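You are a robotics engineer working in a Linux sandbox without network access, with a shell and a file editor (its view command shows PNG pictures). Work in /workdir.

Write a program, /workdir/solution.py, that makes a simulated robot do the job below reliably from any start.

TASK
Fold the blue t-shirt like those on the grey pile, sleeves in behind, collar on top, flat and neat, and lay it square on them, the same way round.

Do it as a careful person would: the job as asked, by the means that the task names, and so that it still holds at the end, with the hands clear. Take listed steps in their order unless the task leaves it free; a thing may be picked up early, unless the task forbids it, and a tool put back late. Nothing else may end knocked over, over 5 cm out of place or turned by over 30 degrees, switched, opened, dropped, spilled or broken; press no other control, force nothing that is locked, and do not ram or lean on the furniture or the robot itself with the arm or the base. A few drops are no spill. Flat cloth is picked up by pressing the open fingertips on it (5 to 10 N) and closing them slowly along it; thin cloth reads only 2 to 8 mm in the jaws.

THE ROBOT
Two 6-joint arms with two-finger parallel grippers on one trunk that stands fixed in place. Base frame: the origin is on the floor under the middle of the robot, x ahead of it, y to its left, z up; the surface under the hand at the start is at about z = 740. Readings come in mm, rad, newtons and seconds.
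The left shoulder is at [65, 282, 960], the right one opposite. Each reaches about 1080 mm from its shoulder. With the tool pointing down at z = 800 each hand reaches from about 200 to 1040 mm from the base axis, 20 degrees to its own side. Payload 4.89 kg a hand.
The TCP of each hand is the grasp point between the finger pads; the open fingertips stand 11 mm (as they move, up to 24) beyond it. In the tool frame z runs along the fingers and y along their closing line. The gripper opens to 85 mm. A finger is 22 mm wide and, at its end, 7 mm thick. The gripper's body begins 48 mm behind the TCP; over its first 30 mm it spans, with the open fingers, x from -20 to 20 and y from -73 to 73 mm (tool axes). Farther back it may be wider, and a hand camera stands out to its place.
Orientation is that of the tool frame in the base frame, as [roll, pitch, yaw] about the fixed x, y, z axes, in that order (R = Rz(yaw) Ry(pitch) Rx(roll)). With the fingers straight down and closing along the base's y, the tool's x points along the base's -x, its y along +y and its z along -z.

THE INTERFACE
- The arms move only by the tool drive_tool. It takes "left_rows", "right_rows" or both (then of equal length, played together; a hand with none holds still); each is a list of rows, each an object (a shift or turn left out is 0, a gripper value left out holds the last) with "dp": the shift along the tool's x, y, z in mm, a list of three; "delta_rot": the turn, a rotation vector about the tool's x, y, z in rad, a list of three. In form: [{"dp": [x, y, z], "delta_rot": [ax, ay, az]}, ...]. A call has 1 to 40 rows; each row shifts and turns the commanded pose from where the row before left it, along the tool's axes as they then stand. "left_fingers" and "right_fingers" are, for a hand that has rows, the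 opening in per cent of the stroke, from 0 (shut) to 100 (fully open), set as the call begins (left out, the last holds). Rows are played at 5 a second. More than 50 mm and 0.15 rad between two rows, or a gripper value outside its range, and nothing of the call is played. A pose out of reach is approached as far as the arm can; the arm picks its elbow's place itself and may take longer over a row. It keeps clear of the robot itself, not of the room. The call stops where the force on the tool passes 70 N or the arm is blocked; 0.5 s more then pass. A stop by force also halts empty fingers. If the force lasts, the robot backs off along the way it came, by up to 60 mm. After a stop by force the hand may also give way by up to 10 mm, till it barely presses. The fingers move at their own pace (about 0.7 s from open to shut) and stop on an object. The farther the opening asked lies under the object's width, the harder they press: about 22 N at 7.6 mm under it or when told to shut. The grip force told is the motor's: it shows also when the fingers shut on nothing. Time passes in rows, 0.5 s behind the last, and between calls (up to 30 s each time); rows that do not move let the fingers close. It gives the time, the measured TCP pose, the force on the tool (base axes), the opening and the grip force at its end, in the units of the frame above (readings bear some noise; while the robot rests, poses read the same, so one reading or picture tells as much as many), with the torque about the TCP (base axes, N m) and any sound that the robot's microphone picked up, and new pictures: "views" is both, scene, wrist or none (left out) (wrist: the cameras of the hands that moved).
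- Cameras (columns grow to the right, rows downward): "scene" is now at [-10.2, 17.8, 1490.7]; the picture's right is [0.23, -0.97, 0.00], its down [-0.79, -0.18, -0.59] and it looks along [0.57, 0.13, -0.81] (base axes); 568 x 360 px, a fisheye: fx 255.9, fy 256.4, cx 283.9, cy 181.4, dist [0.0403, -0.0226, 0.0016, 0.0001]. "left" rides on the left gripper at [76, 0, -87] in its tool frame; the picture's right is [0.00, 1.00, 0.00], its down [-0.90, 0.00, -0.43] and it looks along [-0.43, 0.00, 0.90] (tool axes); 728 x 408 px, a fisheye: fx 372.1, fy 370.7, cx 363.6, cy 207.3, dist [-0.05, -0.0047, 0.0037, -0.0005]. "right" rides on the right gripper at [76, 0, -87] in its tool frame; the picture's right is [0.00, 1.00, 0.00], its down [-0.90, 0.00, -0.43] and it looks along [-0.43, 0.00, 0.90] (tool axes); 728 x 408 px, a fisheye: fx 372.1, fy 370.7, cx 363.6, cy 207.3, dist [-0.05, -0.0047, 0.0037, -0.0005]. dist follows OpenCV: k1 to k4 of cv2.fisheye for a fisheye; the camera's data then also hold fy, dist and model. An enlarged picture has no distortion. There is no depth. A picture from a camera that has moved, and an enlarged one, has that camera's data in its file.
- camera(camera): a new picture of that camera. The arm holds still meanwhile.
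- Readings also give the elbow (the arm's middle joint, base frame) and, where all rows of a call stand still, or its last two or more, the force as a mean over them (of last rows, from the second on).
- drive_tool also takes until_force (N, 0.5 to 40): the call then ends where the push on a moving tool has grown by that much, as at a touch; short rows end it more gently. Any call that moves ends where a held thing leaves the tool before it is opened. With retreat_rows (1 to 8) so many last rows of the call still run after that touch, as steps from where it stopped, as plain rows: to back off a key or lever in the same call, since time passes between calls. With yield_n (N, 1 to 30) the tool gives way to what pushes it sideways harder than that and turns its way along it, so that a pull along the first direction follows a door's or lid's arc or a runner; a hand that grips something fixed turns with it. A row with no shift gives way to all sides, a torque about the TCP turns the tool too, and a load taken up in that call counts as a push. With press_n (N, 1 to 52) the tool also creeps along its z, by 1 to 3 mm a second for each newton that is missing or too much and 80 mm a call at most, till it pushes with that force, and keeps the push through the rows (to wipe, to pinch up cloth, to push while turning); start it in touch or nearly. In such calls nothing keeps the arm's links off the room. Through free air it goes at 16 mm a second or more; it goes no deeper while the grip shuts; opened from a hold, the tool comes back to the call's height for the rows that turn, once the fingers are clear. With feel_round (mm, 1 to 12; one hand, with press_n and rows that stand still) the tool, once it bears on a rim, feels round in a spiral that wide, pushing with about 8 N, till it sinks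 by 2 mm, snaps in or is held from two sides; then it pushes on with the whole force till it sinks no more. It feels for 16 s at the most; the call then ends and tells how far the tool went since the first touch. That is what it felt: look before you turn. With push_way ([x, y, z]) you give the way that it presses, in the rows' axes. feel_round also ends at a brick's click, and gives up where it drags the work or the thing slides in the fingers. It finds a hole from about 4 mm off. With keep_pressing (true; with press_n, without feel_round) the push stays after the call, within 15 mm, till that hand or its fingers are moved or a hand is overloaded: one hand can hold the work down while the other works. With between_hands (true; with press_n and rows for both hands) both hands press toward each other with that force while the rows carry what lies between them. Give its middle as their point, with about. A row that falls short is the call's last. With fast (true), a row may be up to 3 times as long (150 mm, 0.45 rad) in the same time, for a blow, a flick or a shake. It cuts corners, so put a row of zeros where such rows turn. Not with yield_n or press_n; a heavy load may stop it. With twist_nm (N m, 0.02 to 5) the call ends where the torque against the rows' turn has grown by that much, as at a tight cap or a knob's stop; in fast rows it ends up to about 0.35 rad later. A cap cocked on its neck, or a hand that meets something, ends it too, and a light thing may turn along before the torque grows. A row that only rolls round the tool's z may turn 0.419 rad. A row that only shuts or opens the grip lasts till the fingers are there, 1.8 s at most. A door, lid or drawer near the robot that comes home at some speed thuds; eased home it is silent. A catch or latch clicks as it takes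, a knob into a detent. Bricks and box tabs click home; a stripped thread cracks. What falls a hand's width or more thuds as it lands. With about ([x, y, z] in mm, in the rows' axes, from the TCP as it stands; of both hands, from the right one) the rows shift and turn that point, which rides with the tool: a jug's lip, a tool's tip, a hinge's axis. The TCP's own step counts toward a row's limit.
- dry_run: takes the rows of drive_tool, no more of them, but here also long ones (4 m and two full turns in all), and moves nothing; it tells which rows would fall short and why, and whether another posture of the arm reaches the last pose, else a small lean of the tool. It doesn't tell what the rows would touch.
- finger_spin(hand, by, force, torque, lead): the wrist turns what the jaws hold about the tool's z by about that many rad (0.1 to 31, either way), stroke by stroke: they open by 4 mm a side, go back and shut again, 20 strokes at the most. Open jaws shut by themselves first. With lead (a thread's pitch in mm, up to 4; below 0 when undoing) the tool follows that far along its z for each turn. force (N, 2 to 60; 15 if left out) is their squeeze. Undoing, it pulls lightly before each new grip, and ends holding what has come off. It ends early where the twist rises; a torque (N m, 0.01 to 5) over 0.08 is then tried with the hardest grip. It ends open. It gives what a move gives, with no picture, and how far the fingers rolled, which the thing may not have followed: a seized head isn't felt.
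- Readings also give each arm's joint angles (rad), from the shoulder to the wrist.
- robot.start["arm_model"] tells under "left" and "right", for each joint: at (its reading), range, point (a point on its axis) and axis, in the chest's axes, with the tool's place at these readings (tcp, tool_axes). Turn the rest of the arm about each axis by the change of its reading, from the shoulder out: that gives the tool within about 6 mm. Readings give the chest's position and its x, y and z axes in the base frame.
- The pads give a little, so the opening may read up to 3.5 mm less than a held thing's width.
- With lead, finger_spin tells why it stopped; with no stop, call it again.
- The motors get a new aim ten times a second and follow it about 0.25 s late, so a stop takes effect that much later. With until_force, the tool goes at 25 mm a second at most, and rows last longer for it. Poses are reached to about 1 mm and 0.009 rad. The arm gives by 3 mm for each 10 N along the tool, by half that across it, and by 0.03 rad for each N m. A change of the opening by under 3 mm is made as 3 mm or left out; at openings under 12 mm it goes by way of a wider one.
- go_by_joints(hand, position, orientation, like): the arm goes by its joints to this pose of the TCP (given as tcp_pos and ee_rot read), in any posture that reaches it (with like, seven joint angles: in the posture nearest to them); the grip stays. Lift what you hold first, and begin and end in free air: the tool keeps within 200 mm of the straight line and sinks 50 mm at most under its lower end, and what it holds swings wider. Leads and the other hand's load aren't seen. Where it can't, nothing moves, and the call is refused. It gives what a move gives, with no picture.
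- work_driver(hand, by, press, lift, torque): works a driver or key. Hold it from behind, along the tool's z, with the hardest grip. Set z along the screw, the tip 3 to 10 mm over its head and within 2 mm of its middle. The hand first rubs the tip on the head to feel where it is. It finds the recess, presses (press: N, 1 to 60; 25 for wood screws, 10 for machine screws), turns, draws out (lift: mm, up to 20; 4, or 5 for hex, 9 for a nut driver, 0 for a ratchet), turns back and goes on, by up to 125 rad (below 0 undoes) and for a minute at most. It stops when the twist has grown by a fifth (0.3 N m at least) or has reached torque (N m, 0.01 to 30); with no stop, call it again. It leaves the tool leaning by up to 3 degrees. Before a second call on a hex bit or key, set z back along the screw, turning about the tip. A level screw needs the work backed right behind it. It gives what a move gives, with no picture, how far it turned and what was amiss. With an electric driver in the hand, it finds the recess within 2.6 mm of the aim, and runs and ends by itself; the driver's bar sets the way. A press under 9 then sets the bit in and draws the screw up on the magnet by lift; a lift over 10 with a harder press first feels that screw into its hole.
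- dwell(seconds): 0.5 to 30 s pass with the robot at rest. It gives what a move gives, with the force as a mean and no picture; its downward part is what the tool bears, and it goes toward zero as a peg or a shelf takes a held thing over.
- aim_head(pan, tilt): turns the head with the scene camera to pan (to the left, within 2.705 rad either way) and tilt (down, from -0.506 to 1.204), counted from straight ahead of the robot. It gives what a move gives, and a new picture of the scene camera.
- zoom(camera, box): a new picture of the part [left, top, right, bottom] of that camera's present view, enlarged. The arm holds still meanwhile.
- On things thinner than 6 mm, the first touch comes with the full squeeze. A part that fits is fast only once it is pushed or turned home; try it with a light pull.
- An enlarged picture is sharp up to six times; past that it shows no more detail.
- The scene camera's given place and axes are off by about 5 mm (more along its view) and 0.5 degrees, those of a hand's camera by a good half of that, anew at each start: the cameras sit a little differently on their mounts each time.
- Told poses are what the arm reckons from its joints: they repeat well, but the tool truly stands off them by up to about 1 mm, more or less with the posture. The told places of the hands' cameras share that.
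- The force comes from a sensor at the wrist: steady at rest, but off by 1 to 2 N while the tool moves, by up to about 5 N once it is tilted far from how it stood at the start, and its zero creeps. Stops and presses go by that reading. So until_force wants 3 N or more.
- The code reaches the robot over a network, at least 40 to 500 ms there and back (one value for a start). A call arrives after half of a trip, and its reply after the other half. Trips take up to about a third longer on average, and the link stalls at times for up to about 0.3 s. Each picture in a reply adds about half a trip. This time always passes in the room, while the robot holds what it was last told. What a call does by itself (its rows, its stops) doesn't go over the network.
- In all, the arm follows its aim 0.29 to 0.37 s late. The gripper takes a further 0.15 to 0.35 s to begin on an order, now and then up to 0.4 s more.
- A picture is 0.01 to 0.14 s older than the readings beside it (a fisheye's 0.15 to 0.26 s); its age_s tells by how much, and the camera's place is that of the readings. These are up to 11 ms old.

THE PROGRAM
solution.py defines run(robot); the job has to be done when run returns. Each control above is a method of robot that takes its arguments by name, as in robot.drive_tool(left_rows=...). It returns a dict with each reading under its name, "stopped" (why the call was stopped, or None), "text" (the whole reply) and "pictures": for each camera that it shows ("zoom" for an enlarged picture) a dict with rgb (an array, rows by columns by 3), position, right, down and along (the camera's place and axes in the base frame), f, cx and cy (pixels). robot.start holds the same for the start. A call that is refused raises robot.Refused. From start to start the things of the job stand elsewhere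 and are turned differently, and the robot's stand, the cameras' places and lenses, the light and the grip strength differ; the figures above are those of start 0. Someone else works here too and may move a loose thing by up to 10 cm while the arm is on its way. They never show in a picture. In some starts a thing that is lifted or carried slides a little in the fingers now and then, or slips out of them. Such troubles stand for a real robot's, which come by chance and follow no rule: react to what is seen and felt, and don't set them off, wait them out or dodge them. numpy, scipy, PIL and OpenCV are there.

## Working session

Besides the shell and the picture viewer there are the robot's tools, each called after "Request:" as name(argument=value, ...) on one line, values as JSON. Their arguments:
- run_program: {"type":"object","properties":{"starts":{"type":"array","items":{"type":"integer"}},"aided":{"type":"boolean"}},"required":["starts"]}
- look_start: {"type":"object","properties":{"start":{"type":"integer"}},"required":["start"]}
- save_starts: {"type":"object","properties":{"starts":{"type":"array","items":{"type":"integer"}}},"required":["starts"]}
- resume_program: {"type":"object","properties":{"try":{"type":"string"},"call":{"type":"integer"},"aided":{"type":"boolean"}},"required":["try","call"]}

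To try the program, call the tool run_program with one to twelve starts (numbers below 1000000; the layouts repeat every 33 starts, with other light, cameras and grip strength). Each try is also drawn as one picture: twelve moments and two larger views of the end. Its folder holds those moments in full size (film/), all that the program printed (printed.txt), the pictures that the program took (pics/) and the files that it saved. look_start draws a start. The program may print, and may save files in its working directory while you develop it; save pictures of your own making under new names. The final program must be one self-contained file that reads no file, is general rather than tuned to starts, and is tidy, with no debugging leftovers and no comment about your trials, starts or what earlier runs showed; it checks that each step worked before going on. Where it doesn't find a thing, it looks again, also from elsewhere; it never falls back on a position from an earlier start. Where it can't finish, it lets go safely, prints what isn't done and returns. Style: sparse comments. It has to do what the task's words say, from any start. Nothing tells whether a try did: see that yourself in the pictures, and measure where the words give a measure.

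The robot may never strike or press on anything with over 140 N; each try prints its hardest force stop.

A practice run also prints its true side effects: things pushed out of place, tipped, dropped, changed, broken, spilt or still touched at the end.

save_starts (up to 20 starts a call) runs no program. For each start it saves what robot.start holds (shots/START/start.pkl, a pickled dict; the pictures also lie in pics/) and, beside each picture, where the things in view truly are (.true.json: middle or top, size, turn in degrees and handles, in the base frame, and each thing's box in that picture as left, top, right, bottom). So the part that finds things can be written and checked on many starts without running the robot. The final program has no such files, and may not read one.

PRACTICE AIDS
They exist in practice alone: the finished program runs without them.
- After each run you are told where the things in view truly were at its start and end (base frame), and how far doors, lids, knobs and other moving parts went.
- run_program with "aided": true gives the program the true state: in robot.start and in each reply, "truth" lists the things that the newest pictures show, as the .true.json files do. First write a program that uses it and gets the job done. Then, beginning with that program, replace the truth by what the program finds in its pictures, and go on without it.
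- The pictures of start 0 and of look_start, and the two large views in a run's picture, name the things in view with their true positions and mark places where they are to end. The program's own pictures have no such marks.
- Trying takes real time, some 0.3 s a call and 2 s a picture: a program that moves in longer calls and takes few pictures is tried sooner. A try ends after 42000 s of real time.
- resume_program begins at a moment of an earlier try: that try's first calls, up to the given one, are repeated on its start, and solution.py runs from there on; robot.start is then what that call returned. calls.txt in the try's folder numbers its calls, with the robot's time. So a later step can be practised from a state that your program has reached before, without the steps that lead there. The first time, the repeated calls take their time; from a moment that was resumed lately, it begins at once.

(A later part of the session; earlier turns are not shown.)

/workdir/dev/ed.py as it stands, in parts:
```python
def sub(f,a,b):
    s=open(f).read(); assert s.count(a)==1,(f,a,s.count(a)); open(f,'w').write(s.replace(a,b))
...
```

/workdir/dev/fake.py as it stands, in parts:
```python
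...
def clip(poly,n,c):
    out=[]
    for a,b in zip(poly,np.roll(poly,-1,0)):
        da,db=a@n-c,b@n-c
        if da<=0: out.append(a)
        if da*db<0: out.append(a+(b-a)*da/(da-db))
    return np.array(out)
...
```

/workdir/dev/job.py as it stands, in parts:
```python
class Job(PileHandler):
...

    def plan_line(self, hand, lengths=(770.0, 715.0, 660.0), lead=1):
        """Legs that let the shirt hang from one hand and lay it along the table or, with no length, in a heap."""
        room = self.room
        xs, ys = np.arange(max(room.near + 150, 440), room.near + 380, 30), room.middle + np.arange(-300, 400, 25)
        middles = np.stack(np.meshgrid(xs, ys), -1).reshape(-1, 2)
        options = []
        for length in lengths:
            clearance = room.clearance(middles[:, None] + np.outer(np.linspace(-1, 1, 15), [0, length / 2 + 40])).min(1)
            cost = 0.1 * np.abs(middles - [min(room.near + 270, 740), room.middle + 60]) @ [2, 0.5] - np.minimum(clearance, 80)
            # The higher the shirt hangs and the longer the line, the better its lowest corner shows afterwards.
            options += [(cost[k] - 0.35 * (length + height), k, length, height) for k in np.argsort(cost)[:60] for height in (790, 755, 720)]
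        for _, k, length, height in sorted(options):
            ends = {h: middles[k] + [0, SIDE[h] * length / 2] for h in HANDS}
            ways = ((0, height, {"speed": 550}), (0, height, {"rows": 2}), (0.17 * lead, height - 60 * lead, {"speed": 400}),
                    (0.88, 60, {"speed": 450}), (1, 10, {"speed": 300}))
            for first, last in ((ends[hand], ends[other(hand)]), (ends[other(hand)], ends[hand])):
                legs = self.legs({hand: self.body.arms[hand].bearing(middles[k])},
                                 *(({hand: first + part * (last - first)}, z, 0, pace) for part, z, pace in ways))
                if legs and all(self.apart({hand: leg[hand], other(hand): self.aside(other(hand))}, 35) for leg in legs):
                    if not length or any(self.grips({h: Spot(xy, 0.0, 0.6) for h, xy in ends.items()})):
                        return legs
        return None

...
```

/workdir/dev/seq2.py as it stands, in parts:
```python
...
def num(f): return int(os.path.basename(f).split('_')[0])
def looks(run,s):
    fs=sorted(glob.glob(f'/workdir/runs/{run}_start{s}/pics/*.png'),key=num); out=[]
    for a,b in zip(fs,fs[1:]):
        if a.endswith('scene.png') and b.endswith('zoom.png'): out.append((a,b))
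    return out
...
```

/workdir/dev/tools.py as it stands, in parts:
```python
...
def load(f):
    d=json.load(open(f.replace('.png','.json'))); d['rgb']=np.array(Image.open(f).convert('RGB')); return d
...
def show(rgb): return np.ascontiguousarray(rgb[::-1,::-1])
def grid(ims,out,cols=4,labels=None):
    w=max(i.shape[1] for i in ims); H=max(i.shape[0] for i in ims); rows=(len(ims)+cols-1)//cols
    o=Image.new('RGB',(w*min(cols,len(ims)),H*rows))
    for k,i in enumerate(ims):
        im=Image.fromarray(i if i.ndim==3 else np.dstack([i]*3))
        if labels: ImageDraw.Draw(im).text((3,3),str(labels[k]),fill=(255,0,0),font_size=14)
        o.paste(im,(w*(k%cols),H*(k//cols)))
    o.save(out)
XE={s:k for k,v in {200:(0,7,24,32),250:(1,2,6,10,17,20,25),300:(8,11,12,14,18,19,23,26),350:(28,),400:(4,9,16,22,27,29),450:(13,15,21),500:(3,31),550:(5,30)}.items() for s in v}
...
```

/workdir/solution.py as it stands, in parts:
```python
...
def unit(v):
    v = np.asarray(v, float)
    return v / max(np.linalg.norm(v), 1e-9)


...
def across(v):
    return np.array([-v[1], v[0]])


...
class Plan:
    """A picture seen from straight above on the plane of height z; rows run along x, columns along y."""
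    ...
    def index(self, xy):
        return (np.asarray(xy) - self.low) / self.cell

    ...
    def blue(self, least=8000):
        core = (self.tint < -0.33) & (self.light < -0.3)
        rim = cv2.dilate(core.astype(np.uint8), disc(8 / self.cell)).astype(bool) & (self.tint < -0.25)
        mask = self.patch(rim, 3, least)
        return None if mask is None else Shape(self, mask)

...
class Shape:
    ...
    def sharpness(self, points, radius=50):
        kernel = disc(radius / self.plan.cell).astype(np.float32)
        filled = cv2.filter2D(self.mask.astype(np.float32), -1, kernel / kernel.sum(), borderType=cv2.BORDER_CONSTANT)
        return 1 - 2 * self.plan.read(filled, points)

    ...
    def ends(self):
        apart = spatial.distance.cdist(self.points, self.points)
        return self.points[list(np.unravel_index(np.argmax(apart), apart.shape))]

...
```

```bash
cd /workdir; cat dev/vis.py
```

```text
def project(picture, points):
    """Pixel coordinates of base-frame points, and which of them the picture shows."""
    d = np.asarray(points, np.float32) - np.asarray(picture["position"], np.float32)
    x, y, z = (d @ np.asarray(picture[k], np.float32) for k in ("right", "down", "along"))
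    if picture.get("model") == "fisheye":
        r = np.maximum(np.hypot(x, y), 1e-6)
        t = np.arctan2(r, z)
        k1, k2, k3, k4 = (float(k) for k in picture["dist"])
        t2 = t * t
        scale = t * (1 + t2 * (k1 + t2 * (k2 + t2 * (k3 + t2 * k4)))) / r
        ahead = t < 1.0
    else:
        scale = 1 / np.maximum(z, 1.0)
        ahead = z > 1
    u = float(picture["cx"]) + float(picture["f"]) * x * scale
    v = float(picture["cy"]) + float(picture.get("fy", picture["f"])) * y * scale
    rows, columns = picture["rgb"].shape[:2]
    return u, v, ahead & (u > 1) & (v > 1) & (u < columns - 2) & (v < rows - 2)


def disc(radius):
    size = 2 * max(1, int(round(radius))) + 1
    return cv2.getStructuringElement(cv2.MORPH_ELLIPSE, (size, size))


class Plan:
    """A picture seen from straight above on the plane of height z; rows run along x, columns along y."""

    def __init__(self, picture, low, high, z, cell=2.0, balls=None, part=1.0):
        self.low, self.cell, self.z = np.array(low, float), cell, z
        xs, ys = (np.arange(low[i], high[i], cell, dtype=np.float32) for i in (0, 1))
        self.xy = np.stack(np.meshgrid(xs, ys, indexing="ij"), -1)
        points = np.dstack([self.xy, np.full(self.xy.shape[:2], z, np.float32)])
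        u, v, self.seen = project(picture, points)
        if balls is not None:
            rays = points[::4, ::4] - np.asarray(picture["position"], np.float32)
            rays /= np.linalg.norm(rays, axis=2, keepdims=True)
            to = (balls[0] - picture["position"]).astype(np.float32)
            touch = np.sqrt(np.maximum((to**2).sum(1) - (balls[1] + 8)**2, 0))
            hidden = (rays @ to.T > touch).any(2)
            self.seen &= ~hidden.repeat(4, 0).repeat(4, 1)[:len(xs), :len(ys)]
        self.rgb = cv2.remap(picture["rgb"], u, v, cv2.INTER_LINEAR)
        soft = cv2.GaussianBlur(self.rgb.astype(np.float32), (0, 0), 1.0)
        logs, level = np.log(soft + 4), soft.max(2)
        yellow = (logs[..., 0] + logs[..., 1]) / 2 - logs[..., 2]
        self.light = logs[..., 1] - (np.percentile(logs[..., 1][self.seen], 88) if self.seen.any() else 0)
        bright = self.seen & (level < 246) & (self.light > -0.22)
        table = self.table_yellow(level[bright], yellow[bright], level) if bright.sum() > 40 else 0.1
        self.seen &= v < part * len(picture["rgb"])
        # Yellowness against the table top: about -0.2 on the grey shirts and -0.5 on the blue one.
        self.tint = np.where(self.seen & (level < 246), yellow - table, 0)

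    @staticmethod
    def table_yellow(levels, yellows, wanted):
        """The table top is the yellowest of the bright things, but it pales where it is overexposed."""
        bands = np.array_split(np.argsort(-levels), 8)
        tops = np.maximum.accumulate([np.median(yellows[band]) for band in bands])
        return np.interp(-wanted, [-levels[band].mean() for band in bands], tops)

    def index(self, xy):
        return (np.asarray(xy) - self.low) / self.cell

    def read(self, layer, xy):
        index = np.moveaxis(self.index(xy), -1, 0)
        values = ndimage.map_coordinates(layer, index.reshape(2, -1), order=1, mode="nearest", output=float)
        return values.reshape(index.shape[1:])

    def patch(self, mask, thin, least):
        """The largest connected part of the mask, without threads and holes, if it has the least area."""
        labels, count = ndimage.label(cv2.morphologyEx(mask.astype(np.uint8), cv2.MORPH_OPEN, disc(thin / self.cell)))
        sizes = np.bincount(labels.ravel())[1:]
        if not count or sizes.max() * self.cell**2 < least:
            return None
        return ndimage.binary_fill_holes(labels == 1 + np.argmax(sizes))

    def blue(self, least=8000):
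        core = (self.tint < -0.33) & (self.light < -0.3)
        rim = cv2.dilate(core.astype(np.uint8), disc(8 / self.cell)).astype(bool) & (self.tint < -0.25)
        mask = self.patch(rim, 3, least)
        return None if mask is None else Shape(self, mask)

    def grey(self, least=15000, where=True):
        mask = self.patch(where & (self.tint < -0.1) & (self.tint > -0.28) & (self.light < -0.3), 9, least)
        return None if mask is None else Shape(self, mask)

    def filled(self, points):
        mask = np.zeros(self.seen.shape, np.uint8)
        return cv2.fillConvexPoly(mask, cv2.convexHull(self.index(points)[:, ::-1].round().astype(np.int32)), 1) > 0

    def distance(self, mask):
        """Signed distance from the mask."""
        out, inside = (cv2.distanceTransform(m.astype(np.uint8), cv2.DIST_L2, 5) for m in (~mask, mask))
        return np.minimum(out - inside, 1000) * self.cell


def resampled(polygon, step):
    """Points and outward normals at even steps round a polygon."""
    ring = np.vstack([polygon, polygon[:1]])
    if np.sum(ring[:-1, 0] * ring[1:, 1] - ring[1:, 0] * ring[:-1, 1]) < 0:
        ring = ring[::-1]
    run = np.r_[0, np.cumsum(np.linalg.norm(np.diff(ring, axis=0), axis=1))]
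    points = np.stack([np.interp(np.arange(0, run[-1], step), run, ring[:, i]) for i in (0, 1)], 1)
    tangents = np.roll(points, -2, 0) - np.roll(points, 2, 0)
    return points, tangents[:, ::-1] * [1, -1] / np.maximum(np.linalg.norm(tangents, axis=1, keepdims=True), 1e-6)


class Shape:
    """A silhouette on a plan, with those parts of its outline that are real edges."""

    STEP = 4.0

    def __init__(self, plan, mask):
        self.plan, self.mask = plan, mask
        self.inside = plan.xy[mask]
        self.area, self.centre = mask.sum() * plan.cell**2, self.inside.mean(0)
        ring = max(cv2.findContours(mask.astype(np.uint8), cv2.RETR_EXTERNAL, cv2.CHAIN_APPROX_NONE)[0], key=len)
        ring = ndimage.gaussian_filter1d(ring[:, 0, ::-1] * plan.cell + plan.low, 1.2, axis=0, mode="wrap")
        points, normals = resampled(ring, self.STEP)
        real = plan.read(np.pad(plan.seen[2:-2, 2:-2], 2).astype(np.float32), points + 6 * normals) > 0.99
        self.points, self.normals = (points + plan.cell / 2 * normals)[real], normals[real]

    def sharpness(self, points, radius=50):
        kernel = disc(radius / self.plan.cell).astype(np.float32)
        filled = cv2.filter2D(self.mask.astype(np.float32), -1, kernel / kernel.sum(), borderType=cv2.BORDER_CONSTANT)
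        return 1 - 2 * self.plan.read(filled, points)

    def inward(self, tip, radius=50):
        return unit(self.inside[np.linalg.norm(self.inside - tip, axis=1) < radius].mean(0) - tip)

    def ends(self):
        apart = spatial.distance.cdist(self.points, self.points)
        return self.points[list(np.unravel_index(np.argmax(apart), apart.shape))]

    def tip(self, xy, outward, within):
        """The point near xy that stands out farthest; None where no such edge shows."""
        d = self.points - xy
        near = (np.linalg.norm(d, axis=1) < within) & (self.normals @ outward > 0.3)
        return self.points[near][np.argmax((d @ outward - 0.3 * np.abs(d @ across(outward)))[near])] if near.any() else None

    def edge(self, xy, direction, within=45):
        """How far beyond xy the edge that faces the direction lies; nan where there is none."""
        d = self.points - xy
        near = (np.abs(d @ across(direction)) < 9) & (np.abs(d @ direction) < within) & (self.normals @ direction > 0.3)
        return float(np.median(d[near] @ direction)) if near.any() else np.nan


def votes(model, normals, weights, shape, angle, cell=8.0):
    """The shift at which most of the turned model lies on the outline, and its count."""
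    i, j = np.nonzero(spun(normals, angle) @ shape.normals[::2].T > 0.97)
    if not len(i):
        return 0.0, np.zeros(2)
    shifts = shape.points[::2][j] - spun(model, angle)[i]
    low = shifts.min(0)
    bins = ((shifts - low) / cell).astype(int)
    size = bins.max(0) + 1
    counts = np.bincount(bins[:, 0] * size[1] + bins[:, 1], weights[i], minlength=size.prod()).reshape(size).astype(np.float32)
    counts = cv2.GaussianBlur(counts, (0, 0), 0.9, borderType=cv2.BORDER_CONSTANT)
    return float(counts.max()), low + (np.array(np.unravel_index(counts.argmax(), counts.shape)) + 0.5) * cell


def settle(model, normals, shape, shift, angle, turning=True):
    """Draws the model onto the outline; gives its shift, its angle and each point's distance from it."""
    tree = spatial.cKDTree(np.hstack([shape.points, 25 * shape.normals]))
    for scale in (16, 12, 9, 7, 5, 5, 5):
        p, n = spun(model, angle), spun(normals, angle)
        gap, j = tree.query(np.hstack([p + shift, 25 * n]))
        weight = 1 / (1 + (gap / scale)**2)**2
        rows = np.c_[n, turning * (p[:, 0] * n[:, 1] - p[:, 1] * n[:, 0]) / 300]
        miss = np.sum((shape.points[j] - p - shift) * n, axis=1)
        step = np.linalg.solve(rows.T * weight @ rows + 3 * np.eye(3), rows.T @ (weight * miss))
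        shift, angle = shift + step[:2], angle + step[2] / 300
    return shift, angle, tree.query(np.hstack([spun(model, angle) + shift, 25 * spun(normals, angle)]))[0]


def first_rim(coords, profile, seed, direction):
    """Where the table's wooden rim first shows on a tint profile, going out from the seed."""
    order = np.flatnonzero(direction * (coords - seed) > 0)[::direction]
    rise = profile[order] - ndimage.median_filter(profile[order], 25, origin=12, mode="nearest")
    hits = np.flatnonzero((rise > 0.04) & (profile[order] > 0.04))
    return float(coords[order[hits[0]]]) + 12 * direction if len(hits) else None


def table_edges(plan, seed):
    xs, ys = plan.xy[:, 0, 0], plan.xy[0, :, 1]
    band = np.percentile(plan.tint[:, np.abs(ys - seed[1]) < 400], 70, axis=1)
    return first_rim(xs, band, seed[0], -1), first_rim(xs, band, seed[0], 1)


def table_end(plan, seed):
    return first_rim(plan.xy[0, :, 1], np.percentile(plan.tint[15:-22], 70, axis=0), seed, -1)


class Place:
    """Where a folded shirt lies: its middle and the direction of its collar end."""

    def __init__(self, centre, collar):
        self.centre, self.collar = centre, collar

    def at(self, aside, along):
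        return self.centre + np.multiply.outer(along, self.collar) + np.multiply.outer(aside, across(self.collar))

    def own(self, xy):
        """How far points lie aside and along from the middle."""
        return (xy - self.centre) @ across(self.collar), (xy - self.centre) @ self.collar

    def corners(self):
        return self.at(np.array([1, 1, -1, -1]) * WIDTH / 2, np.array([1, -1, -1, 1]) * (FOLDED / 2 - 8))

    def moved(self, by):
        return Place(self.centre + by, self.collar)


class Folded(Place):
    """The place, width and length of a silhouette that is about rectangular."""

    def __init__(self, shape, collar=None):
        turns = np.exp(4j * np.arctan2(shape.normals[:, 1], shape.normals[:, 0]))
        mean = turns.mean()
        for _ in range(2):
            mean = turns[np.abs(np.angle(turns / mean)) < 0.9].mean()
        axes = [way(np.angle(mean) / 4 + k * np.pi / 2) for k in range(4)]
        ends = [self.extent(shape, a) for a in axes]
        centre = axes[0] * (ends[0] - ends[2]) / 2 + axes[1] * (ends[1] - ends[3]) / 2
        first = int(ends[1] + ends[3] > ends[0] + ends[2])
        k = max((first, first + 2), key=lambda k: self.neck(shape, centre, axes[k])) if collar is None else int(np.argmax(axes @ collar))
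        self.collar, self.notch, self.shape = axes[k], self.neck(shape, centre, axes[k]), shape
        self.width = ends[k - 1] + ends[k - 3]
        # The neck points stand out beyond the rest of the collar end.
        top, bottom = ends[k] + 17, -ends[k - 2]
        self.length = top - bottom
        self.centre = centre + self.collar * ((top + bottom) / 2 - centre @ self.collar)

    @staticmethod
    def extent(shape, axis):
        facing = shape.normals @ axis > 0.8
        return float(np.median(shape.points[facing] @ axis)) if facing.any() else float(np.max(shape.points @ axis))

    @staticmethod
    def neck(shape, centre, axis):
        along, aside = (shape.points - centre) @ axis, np.abs((shape.points - centre) @ across(axis))
        middle, points, shoulders = (along[(aside >= a) & (aside < b)].max(initial=0) for a, b in ((0, 25), (55, 95), (115, 135)))
        return points - (middle + shoulders) / 2

    def like_pile(self):
        return abs(self.width - WIDTH) < 40 and abs(self.length - FOLDED) < 45 and self.shape.area > 0.8 * WIDTH * FOLDED

    def fault(self, widths, lengths):
        """What keeps the silhouette from being a neat folded shirt with a size in these ranges, if anything."""
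        aside, along = self.own(self.shape.points)
        neck = (along > self.length / 2 - 45) & (np.abs(aside) < 105)
        peaks = [aside[part][np.argmax(along[part])] for part in (neck & (aside > 20), neck & (aside < -20)) if part.any()]
        log('   folded', self.centre.round(), self.collar, 'size', round(self.width), round(self.length), 'ext', round(np.ptp(aside)), round(np.ptp(along)),
            'fill', round(self.shape.area / np.ptp(aside) / np.ptp(along), 3), 'notch', round(self.notch), 'peaks', np.round(peaks))
        if not (widths[0] < np.ptp(aside) < widths[1] and lengths[0] < np.ptp(along) < lengths[1]):
            return "its size is off"
        if self.shape.area < 0.84 * np.ptp(aside) * np.ptp(along):
            return "it is not square"
        if self.notch < 4 or len(peaks) < 2 or abs(sum(peaks)) > 50 or peaks[0] - peaks[1] < 105:
            return "its collar does not show in the middle"
        return None


# Half of the flat shirt's outline: down from the neck points, and aside from its middle.
HALF = np.array([[24, 0], [22, 25], [15, 52], [0, 75], [22, 100], [58, 205], [159, 370], [298, 298], [281, 252], [690, 245], [690, 0]], float)
OUTLINE = np.vstack([HALF, HALF[-2:0:-1] * [1, -1]])
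LENGTH = HALF[-1, 0]
STATIONS = np.arange(80.0, 660.0, 38.0)


class Pattern:
    """The flat shirt's outline, laid on a silhouette where it fits best."""

    MODEL, NORMALS = resampled(OUTLINE, 6.0)
    # The neck and the sleeves' ends tell more than the long straight edges do.
    WEIGHTS = np.select([MODEL[:, 0] < 32, np.abs(MODEL[:, 1]) > 260, MODEL[:, 0] < 290], [3.0, 1.6, 1.0], 0.6)

    def __init__(self, shape, near, expected=None):
        """Where the shirt has just been laid, expected gives the neck's place and the heading of the hem from it."""
        self.shape, self.near = shape, near
        angles = np.radians(np.arange(0, 360, 3))
        found = [votes(self.MODEL[::2], self.NORMALS[::2], self.WEIGHTS[::2], shape, a) for a in angles]
        counts = np.array([f[0] for f in found])
        peaks = np.flatnonzero(counts == ndimage.maximum_filter1d(counts, 5, mode="wrap"))
        guesses = [(found[k][1], angles[k]) for k in peaks[np.argsort(-counts[peaks])][:8]]
        fits = [settle(self.MODEL, self.NORMALS, shape, *guess) for guess in guesses + [expected] * bool(expected)]
        likely = lambda fit: bool(expected) and np.linalg.norm(fit[0] - expected[0]) < 90 and abs(wrap(fit[1] - expected[1])) < 0.4
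        self.origin, self.angle, self.gaps = best = max(fits, key=lambda fit: self.merit(fit) + 0.15 * likely(fit))
        self.quality, self.shown = self.merit(best), self.on_table(best)
        # The collar has to end in the middle, so the middle line is drawn through the neck as it lies.
        neck = (self.MODEL[:, 0] < 40) & (np.abs(self.MODEL[:, 1]) < 110)
        origin, _, gaps = settle(self.MODEL[neck], self.NORMALS[neck], shape, self.origin, self.angle, turning=False)
        if np.mean(gaps < 9) > 0.6 and np.linalg.norm(origin - self.origin) < 35:
            self.origin, self.angle = origin, heading(self.at(LENGTH, 0) - origin)
        self.down = way(self.angle)

    def on_table(self, fit):
        return (spun(self.MODEL, fit[1]) + fit[0])[:, 0] > self.near + 10

    def merit(self, fit):
        sample = spun(self.shape.inside[::len(self.shape.inside) // 300 + 1] - fit[0], -fit[1])
        outside = np.mean([cv2.pointPolygonTest(OUTLINE.astype(np.float32), tuple(map(float, p)), True) < -15 for p in sample])
        return np.average(np.where(self.on_table(fit), fit[2] < 11, 0.25), weights=self.WEIGHTS) - 0.5 * outside

    def at(self, down, aside):
        return self.origin + spun(np.stack(np.broadcast_arrays(down, aside), -1), self.angle)

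    def share(self, down=(-9, 999), aside=(-999, 999), within=12, overhang=False):
        """How much of that part of the outline shows in the silhouette or, if that is allowed, hangs over the table's edge."""
        d, a = self.MODEL.T
        good = np.where(self.shown, self.gaps < within, overhang)
        return float(np.mean(good[(d > down[0]) & (d < down[1]) & (a > min(aside)) & (a < max(aside))]))

    def corner(self):
        """A corner of a sleeve, or else of the hem, that shows in the silhouette, if there is one."""
        for xy in (HALF[k] * [1, side] for k in (6, 9) for side in (1, -1)):
            if self.share(xy[0] + np.array([-60, 60]), xy[1] + np.array([-60, 60]), 16) > 0.75:
                return self.at(*xy)
        return None

    def lies_open(self, side, hem=32):
        """Whether that side lies flat from the neck to the shoulder and round the hem corner."""
        parts = (((0, 62), (70, 185), 16), ((680, 999), (90, 235), hem), ((400, 660), (230, 270), 22))
        return all(self.share(down, np.multiply(aside, side), within, True) > 0.7 for down, aside, within in parts)

    def widths(self, side):
        """How far the silhouette reaches to that side, from the shoulder down to the hem."""
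        down, aside = spun(self.shape.points - self.origin, -self.angle).T
        return np.array([np.max(side * aside[np.abs(down - d) < 20], initial=0) for d in STATIONS])

    def neck_seam(self, picture):
        """How clearly the picture shows the deep neck seam that only the front has."""
        down, aside = np.mgrid[0:200, -130:130]
        u, v, _ = project(picture, np.dstack([self.at(down, aside), np.full(down.shape, self.shape.plan.z)]))
        grey = np.log(cv2.remap(picture["rgb"], u, v, cv2.INTER_CUBIC).mean(2, dtype=np.float32) + 4)
        lines = cv2.GaussianBlur(grey, (0, 0), 3.0) - cv2.GaussianBlur(grey, (0, 0), 1.0)
        lines = np.clip(lines / (1.5 * np.median(np.abs(lines[60:])) + 1e-6), -2, 3)
        t, wide, deep, skew = np.meshgrid(np.linspace(-1.05, 1.05, 60), np.arange(70, 92, 3), np.arange(62, 106, 1.5),
                                          np.arange(-24, 25, 3), indexing="ij")
        curves = [10 + deep * np.cos(t), 130 + wide * np.sin(t) + skew * np.cos(t)]
        return float(ndimage.map_coordinates(lines, curves, order=1).mean(0).max())
```

```bash
cd /workdir; cat dev/allfake.sh dev/ed.py dev/lines.py dev/seq2.py dev/replay.py; ls runs | tail -30
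```

```text
cd /workdir/dev; python fake.py $(seq 0 16) > /tmp/f1.txt 2>&1 & python fake2.py $(seq 17 32) > /tmp/f2.txt 2>&1; wait; cat /tmp/f1.txt /tmp/f2.txt | cut -c1-200
def sub(f,a,b):
    s=open(f).read(); assert s.count(a)==1,(f,a,s.count(a)); open(f,'w').write(s.replace(a,b))
def cut(f,a,b,new):
    s=open(f).read(); i=s.index(a); j=s.index(b,i) if b else len(s); open(f,'w').write(s[:i]+new+s[j:])
import sys; sys.path.insert(0,'/workdir/dev'); sys.path.insert(0,'/workdir')
from tools import *
import solution as S
from seq2 import looks,num
run,want=sys.argv[1:3]; out=[]
for d in sorted(glob.glob(f'/workdir/runs/{run}_*')):
    n=int(d.split('start')[1]); L=[l for l in open(d+'/printed.txt') if l[:2] in('L ','X ')]; K=looks(run,n)[-len(L):]
    for l,(a,b) in list(zip(L,K))[1:]:
        m=re.match(r'L (.) len (\d+) held (\d) (\d+) free (\[.*\])',l)
        if m and m[1] in want:
            p=load(b); sh=S.Plan(p,(150,-700),(1200,900),743,4.).blue(); c=(sh.points.min(0)+sh.points.max(0))/2
            im=S.Plan(p,c-[170,420],c+[170,420],743,2.4).rgb; h=int(m[3]); e=eval(m[5])[(h+2)%4]
            out.append(((m[1],h>1,e),show(np.clip(im*1.5,0,255).astype(np.uint8)),f'{m[1]} {n} {"sleeve" if h>1 else "hem"} {m[4]} -> {e}'))
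out.sort(key=lambda o:o[0]); grid([o[1] for o in out],'/workdir/pics/a.png',5,[o[2] for o in out])
"""The shirt after each step of a try, from its enlarged pictures. usage: seq2.py run start [first last]"""
import sys; sys.path.insert(0,'/workdir/dev'); sys.path.insert(0,'/workdir')
from tools import *
import solution as S
def num(f): return int(os.path.basename(f).split('_')[0])
def looks(run,s):
    fs=sorted(glob.glob(f'/workdir/runs/{run}_start{s}/pics/*.png'),key=num); out=[]
    for a,b in zip(fs,fs[1:]):
        if a.endswith('scene.png') and b.endswith('zoom.png'): out.append((a,b))
    return out
if __name__=='__main__':
    run,s=sys.argv[1],int(sys.argv[2]); ims=[]; labs=[]; xe=XE[s%33]
    L=looks(run,s)
    if len(sys.argv)>3: L=[l for l in L if int(sys.argv[3])<=num(l[0])<=int(sys.argv[4])]
    c=S.Plan(load(looks(run,s)[0][0]),(xe,-1000),(xe+700,1000),743,4).blue().centre
    for a,b in L:
        lo,hi=(xe-30,c[1]-640),(xe+700,c[1]+700)
        p=S.Plan(load(a),lo,hi,743,4.5); z=S.Plan(load(b),lo,hi,743,4.5)
        im=np.where(z.seen[...,None],z.rgb,p.rgb); ims.append(show(np.clip(im*1.35,0,255).astype(np.uint8))); labs.append(num(a))
    grid(ims,'/workdir/pics/a.png',6,labs)
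"""Decisions on the saved pictures of a try. usage: replay.py run start [first last]"""
import sys,copy; sys.path.insert(0,'/workdir/dev'); sys.path.insert(0,'/workdir')
from tools import *
import solution as S
from seq2 import looks,num
from overs import overs
class Stop(Exception): pass
class R:
    class Refused(Exception): pass
    def __init__(s,run,n):
        s.start=start(n%33); s.dir=f'/workdir/runs/{run}_start{n}/pics/'; s.q=[]
    def aim_head(s,**k): return dict(pictures=dict(scene=load(s.q.pop(0))))
    def zoom(s,**k): return dict(pictures=dict(zoom=load(s.q.pop(0) if len(s.q)>1 else s.q[0])))
def job(run,n):
    r=R(run,n); j=S.Job(r); j.body.now={h:j.PARKED[h].copy() for h in S.HANDS}
    r.q=sorted(glob.glob(r.dir+'*scene.png'),key=num)[1:]; j.room.update(j.room.survey()); j.piles=[]
    for f in overs(run,n):
        p=load(f); pos=np.array(p['position']); al=np.array(p['along']); c=(pos+al*(779-pos[2])/al[2])[:2]
        g=S.Plan(p,c-330,c+330,S.PILE_TOP-7).grey()
        if g is not None:
            pl=S.Folded(g,j.home and j.home.collar)
            if pl.like_pile():
                j.home=j.home or pl; j.piles.append((num(f),pl))
    j.room.pile=j.home
    def pinch(spots,grip,shape,opening=42.): j.spots=spots; j.grip=grip; raise Stop()
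    j.pinch=pinch; j.go=lambda *a,**k:None
    return j
def goto(j,a,b,z=S.TABLE+3):
    r=j.robot; j.room.pile=([p for k,p in j.piles if k<num(a)] or [j.home])[-1]
    nxt=r.dir+'%03d_zoom.png'%(num(b)+1); r.q=[b]+[nxt]*os.path.exists(nxt); j.look(load(a),z); return os.path.exists(nxt)
def parts(p,side,hem=32):
    return [p.share(d,np.multiply(a,side),w,True) for d,a,w in (((0,62),(70,185),16),((680,999),(90,235),hem),((400,660),(230,270),22))]
if __name__=='__main__':
    run,n=sys.argv[1],int(sys.argv[2]); j=job(run,n); L=looks(run,n)
    if len(sys.argv)>3: L=[l for l in L if int(sys.argv[3])<=num(l[0])<=int(sys.argv[4])]
    for a,b in L:
        z=goto(j,a,b); p=S.Pattern(j.shirt,j.room.near)
        if not z: continue
        seam=p.neck_seam(load(j.robot.q[0])); far=1 if p.at(345,200)[0]>p.at(345,-200)[0] else -1
        print(num(a),'q %.2f area %.0f seam %.2f'%(p.quality,j.shirt.area/1e3,seam),'| far',np.array(parts(p,far)),'%.2f'%p.share(aside=(75*far,400*far)),'near',np.array(parts(p,-far)),'%.2f'%p.share(aside=(-75*far,-400*far)),'| err',*[np.r_[j.fold_error(p,s)].round() for s in (far,-far)])
028_start115
028_start119
028_start122
028_start127
028_start129
028_start130
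029_start133
029_start134
029_start137
029_start140
029_start141
029_start146
029_start148
029_start153
029_start156
029_start159
029_start162
029_start163
030_start11
030_start13
030_start14
030_start17
030_start22
030_start28
030_start3
030_start30
030_start4
030_start5
030_start6
030_start8
```

```bash
cd /workdir; cat dev/d1.py; cat dev/tools.py; cat runs/029_start146/printed.txt | head -20; grep -c . runs/029_start146/calls.txt; sed -n 20,60p runs/029_start146/calls.txt | cut -c1-160
```

```text
import sys,io,contextlib,time; sys.path.insert(0,'/workdir/dev')
from fake import *
n=int(sys.argv[1]); F=Fake(n); S.Job.shows_front=lambda self,p:F.front
wr=S.Job.within_reach; cnt=[0]
def w(self,shirt=None,thrift=.15):
    t=time.time(); g=wr(self,shirt,thrift); print('within_reach',shirt and shirt.centre.round(),shirt and (shirt.points.min(0).round(),shirt.points.max(0).round()),thrift,g and g.centre.round(),round(time.time()-t,1),flush=True)
    if shirt is not None:
        cnt[0]+=1
        if cnt[0]>1: raise SystemExit
    return g
S.Job.within_reach=w
cc=S.Job.carry
def c(self,*a):
    t=time.time(); r=cc(self,*a); print('carry',r,self.shirt.centre.round(),self.collar.round(2),round(time.time()-t,1)); return r
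S.Job.carry=c
S.run(F)
import json,pickle,glob,os,re,numpy as np,cv2
from PIL import Image,ImageDraw
np.set_printoptions(precision=2,suppress=True,linewidth=200)
def load(f):
    d=json.load(open(f.replace('.png','.json'))); d['rgb']=np.array(Image.open(f).convert('RGB')); return d
def start(s): return pickle.load(open(f'/workdir/shots/{s}/start.pkl','rb'))
def show(rgb): return np.ascontiguousarray(rgb[::-1,::-1])
def grid(ims,out,cols=4,labels=None):
    w=max(i.shape[1] for i in ims); H=max(i.shape[0] for i in ims); rows=(len(ims)+cols-1)//cols
    o=Image.new('RGB',(w*min(cols,len(ims)),H*rows))
    for k,i in enumerate(ims):
        im=Image.fromarray(i if i.ndim==3 else np.dstack([i]*3))
        if labels: ImageDraw.Draw(im).text((3,3),str(labels[k]),fill=(255,0,0),font_size=14)
        o.paste(im,(w*(k%cols),H*(k//cols)))
    o.save(out)
XE={s:k for k,v in {200:(0,7,24,32),250:(1,2,6,10,17,20,25),300:(8,11,12,14,18,19,23,26),350:(28,),400:(4,9,16,22,27,29),450:(13,15,21),500:(3,31),550:(5,30)}.items() for s in v}
def calls(run,s,kind='*'):
    return [(int(os.path.basename(f)[1:4]),pickle.load(open(f,'rb'))) for f in sorted(glob.glob(f'/workdir/runs/{run}_start{s}/c[0-9][0-9][0-9]_{kind}.pkl'))]
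Trying again: stopped in row 12 (right hand): the held thing left the tool; the commanded pose is now the measured one
On the pile: 293 x 370 mm, edges within 15 mm of the pile's
The blue shirt lies folded on the pile
625
20 48.0 s drive_tool
21 51.6 s drive_tool
22 52.8 s drive_tool
23 58.7 s drive_tool
24 61.8 s drive_tool
25 62.1 s zoom
26 64.4 s drive_tool
27 65.8 s drive_tool
28 69.8 s drive_tool
29 71.2 s drive_tool
30 73.3 s drive_tool
31 76.4 s drive_tool
32 77.7 s drive_tool
33 80.1 s drive_tool
34 85.1 s drive_tool
35 88.8 s drive_tool
36 92.5 s drive_tool
37 92.8 s zoom
38 93.2 s zoom
39 95.5 s drive_tool
40 97.9 s drive_tool
41 101.9 s drive_tool
42 103.3 s drive_tool
43 109.8 s drive_tool
44 111.6 s drive_tool
45 114.8 s drive_tool
46 117.8 s drive_tool
47 121.5 s drive_tool
48 125.4 s drive_tool
49 125.7 s zoom
50 126.1 s zoom
51 129.1 s drive_tool
52 130.5 s drive_tool
53 134.5 s drive_tool
54 136.8 s drive_tool
55 139.0 s drive_tool
56 140.2 s drive_tool
57 143.3 s drive_tool
58 146.8 s drive_tool
59 150.4 s drive_tool
60 150.7 s zoom
```

```bash
cd /workdir/dev; python - <<'E'
from ed import *
sub('job.py','lengths=(770.0, 715.0, 660.0), lead=1):','lengths=(770.0, 715.0, 660.0)):')
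sub('job.py','(0.17 * lead, height - 60 * lead, {"speed": 400})','(0.17, height - 60, {"speed": 400})')
E
cat > cyc.py <<'E'
import sys; sys.path.insert(0,'/workdir/dev'); sys.path.insert(0,'/workdir')
from tools import *
import solution as S
from seq2 import looks,num
run=sys.argv[1]; ims=[];labs=[]
for n in map(int,sys.argv[2:]):
    xe=XE[n%33]; prev=None
    for a,b in looks(run,n):
        p=load(b); sh=S.Plan(p,(xe-30,-700),(xe+700,1000),743,3.).blue()
        if sh is None or len(sh.points)<20: continue
        e0,e1=sh.ends(); pts=sh.points
        dep=np.abs((pts-e0)@S.across(S.unit(e1-e0)))
        line=np.linalg.norm(e1-e0)>600 and sh.area<140e3 and dep.max()<230
        if prev and not line and np.linalg.norm(e1-e0)>650:
            sharp=sh.sharpness(pts); m=np.minimum(dep,300)+450*sharp; c=pts[np.argmax(m)]
            far=np.min([np.linalg.norm(pts-q,axis=1) for q in (c,e0,e1)],0)>150
            c2=pts[np.argmax(np.where(far,m,-999))]; c3=pts[np.argmax(np.where(far,sharp,-999))]
            mid=(pts.min(0)+pts.max(0))/2; P=S.Plan(p,mid-[310,460],mid+[310,460],743,3.2)
            im=np.clip(P.rgb*1.6,0,255).astype(np.uint8)
            for q,col,r in ((c,(255,0,0),5),(c2,(0,255,0),5),(c3,(255,255,0),8)): cv2.circle(im,tuple(int(v) for v in P.index(q)[::-1]),r,col,1)
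            ims.append(show(im)); labs.append(f'{n}:{num(a)} s{sh.sharpness(c2[None])[0]:.2f}')
        prev=line
grid(ims[:36],'/workdir/pics/a.png',6,labs)
E
python cyc.py 029 146 162
```

```text
(no output)
```

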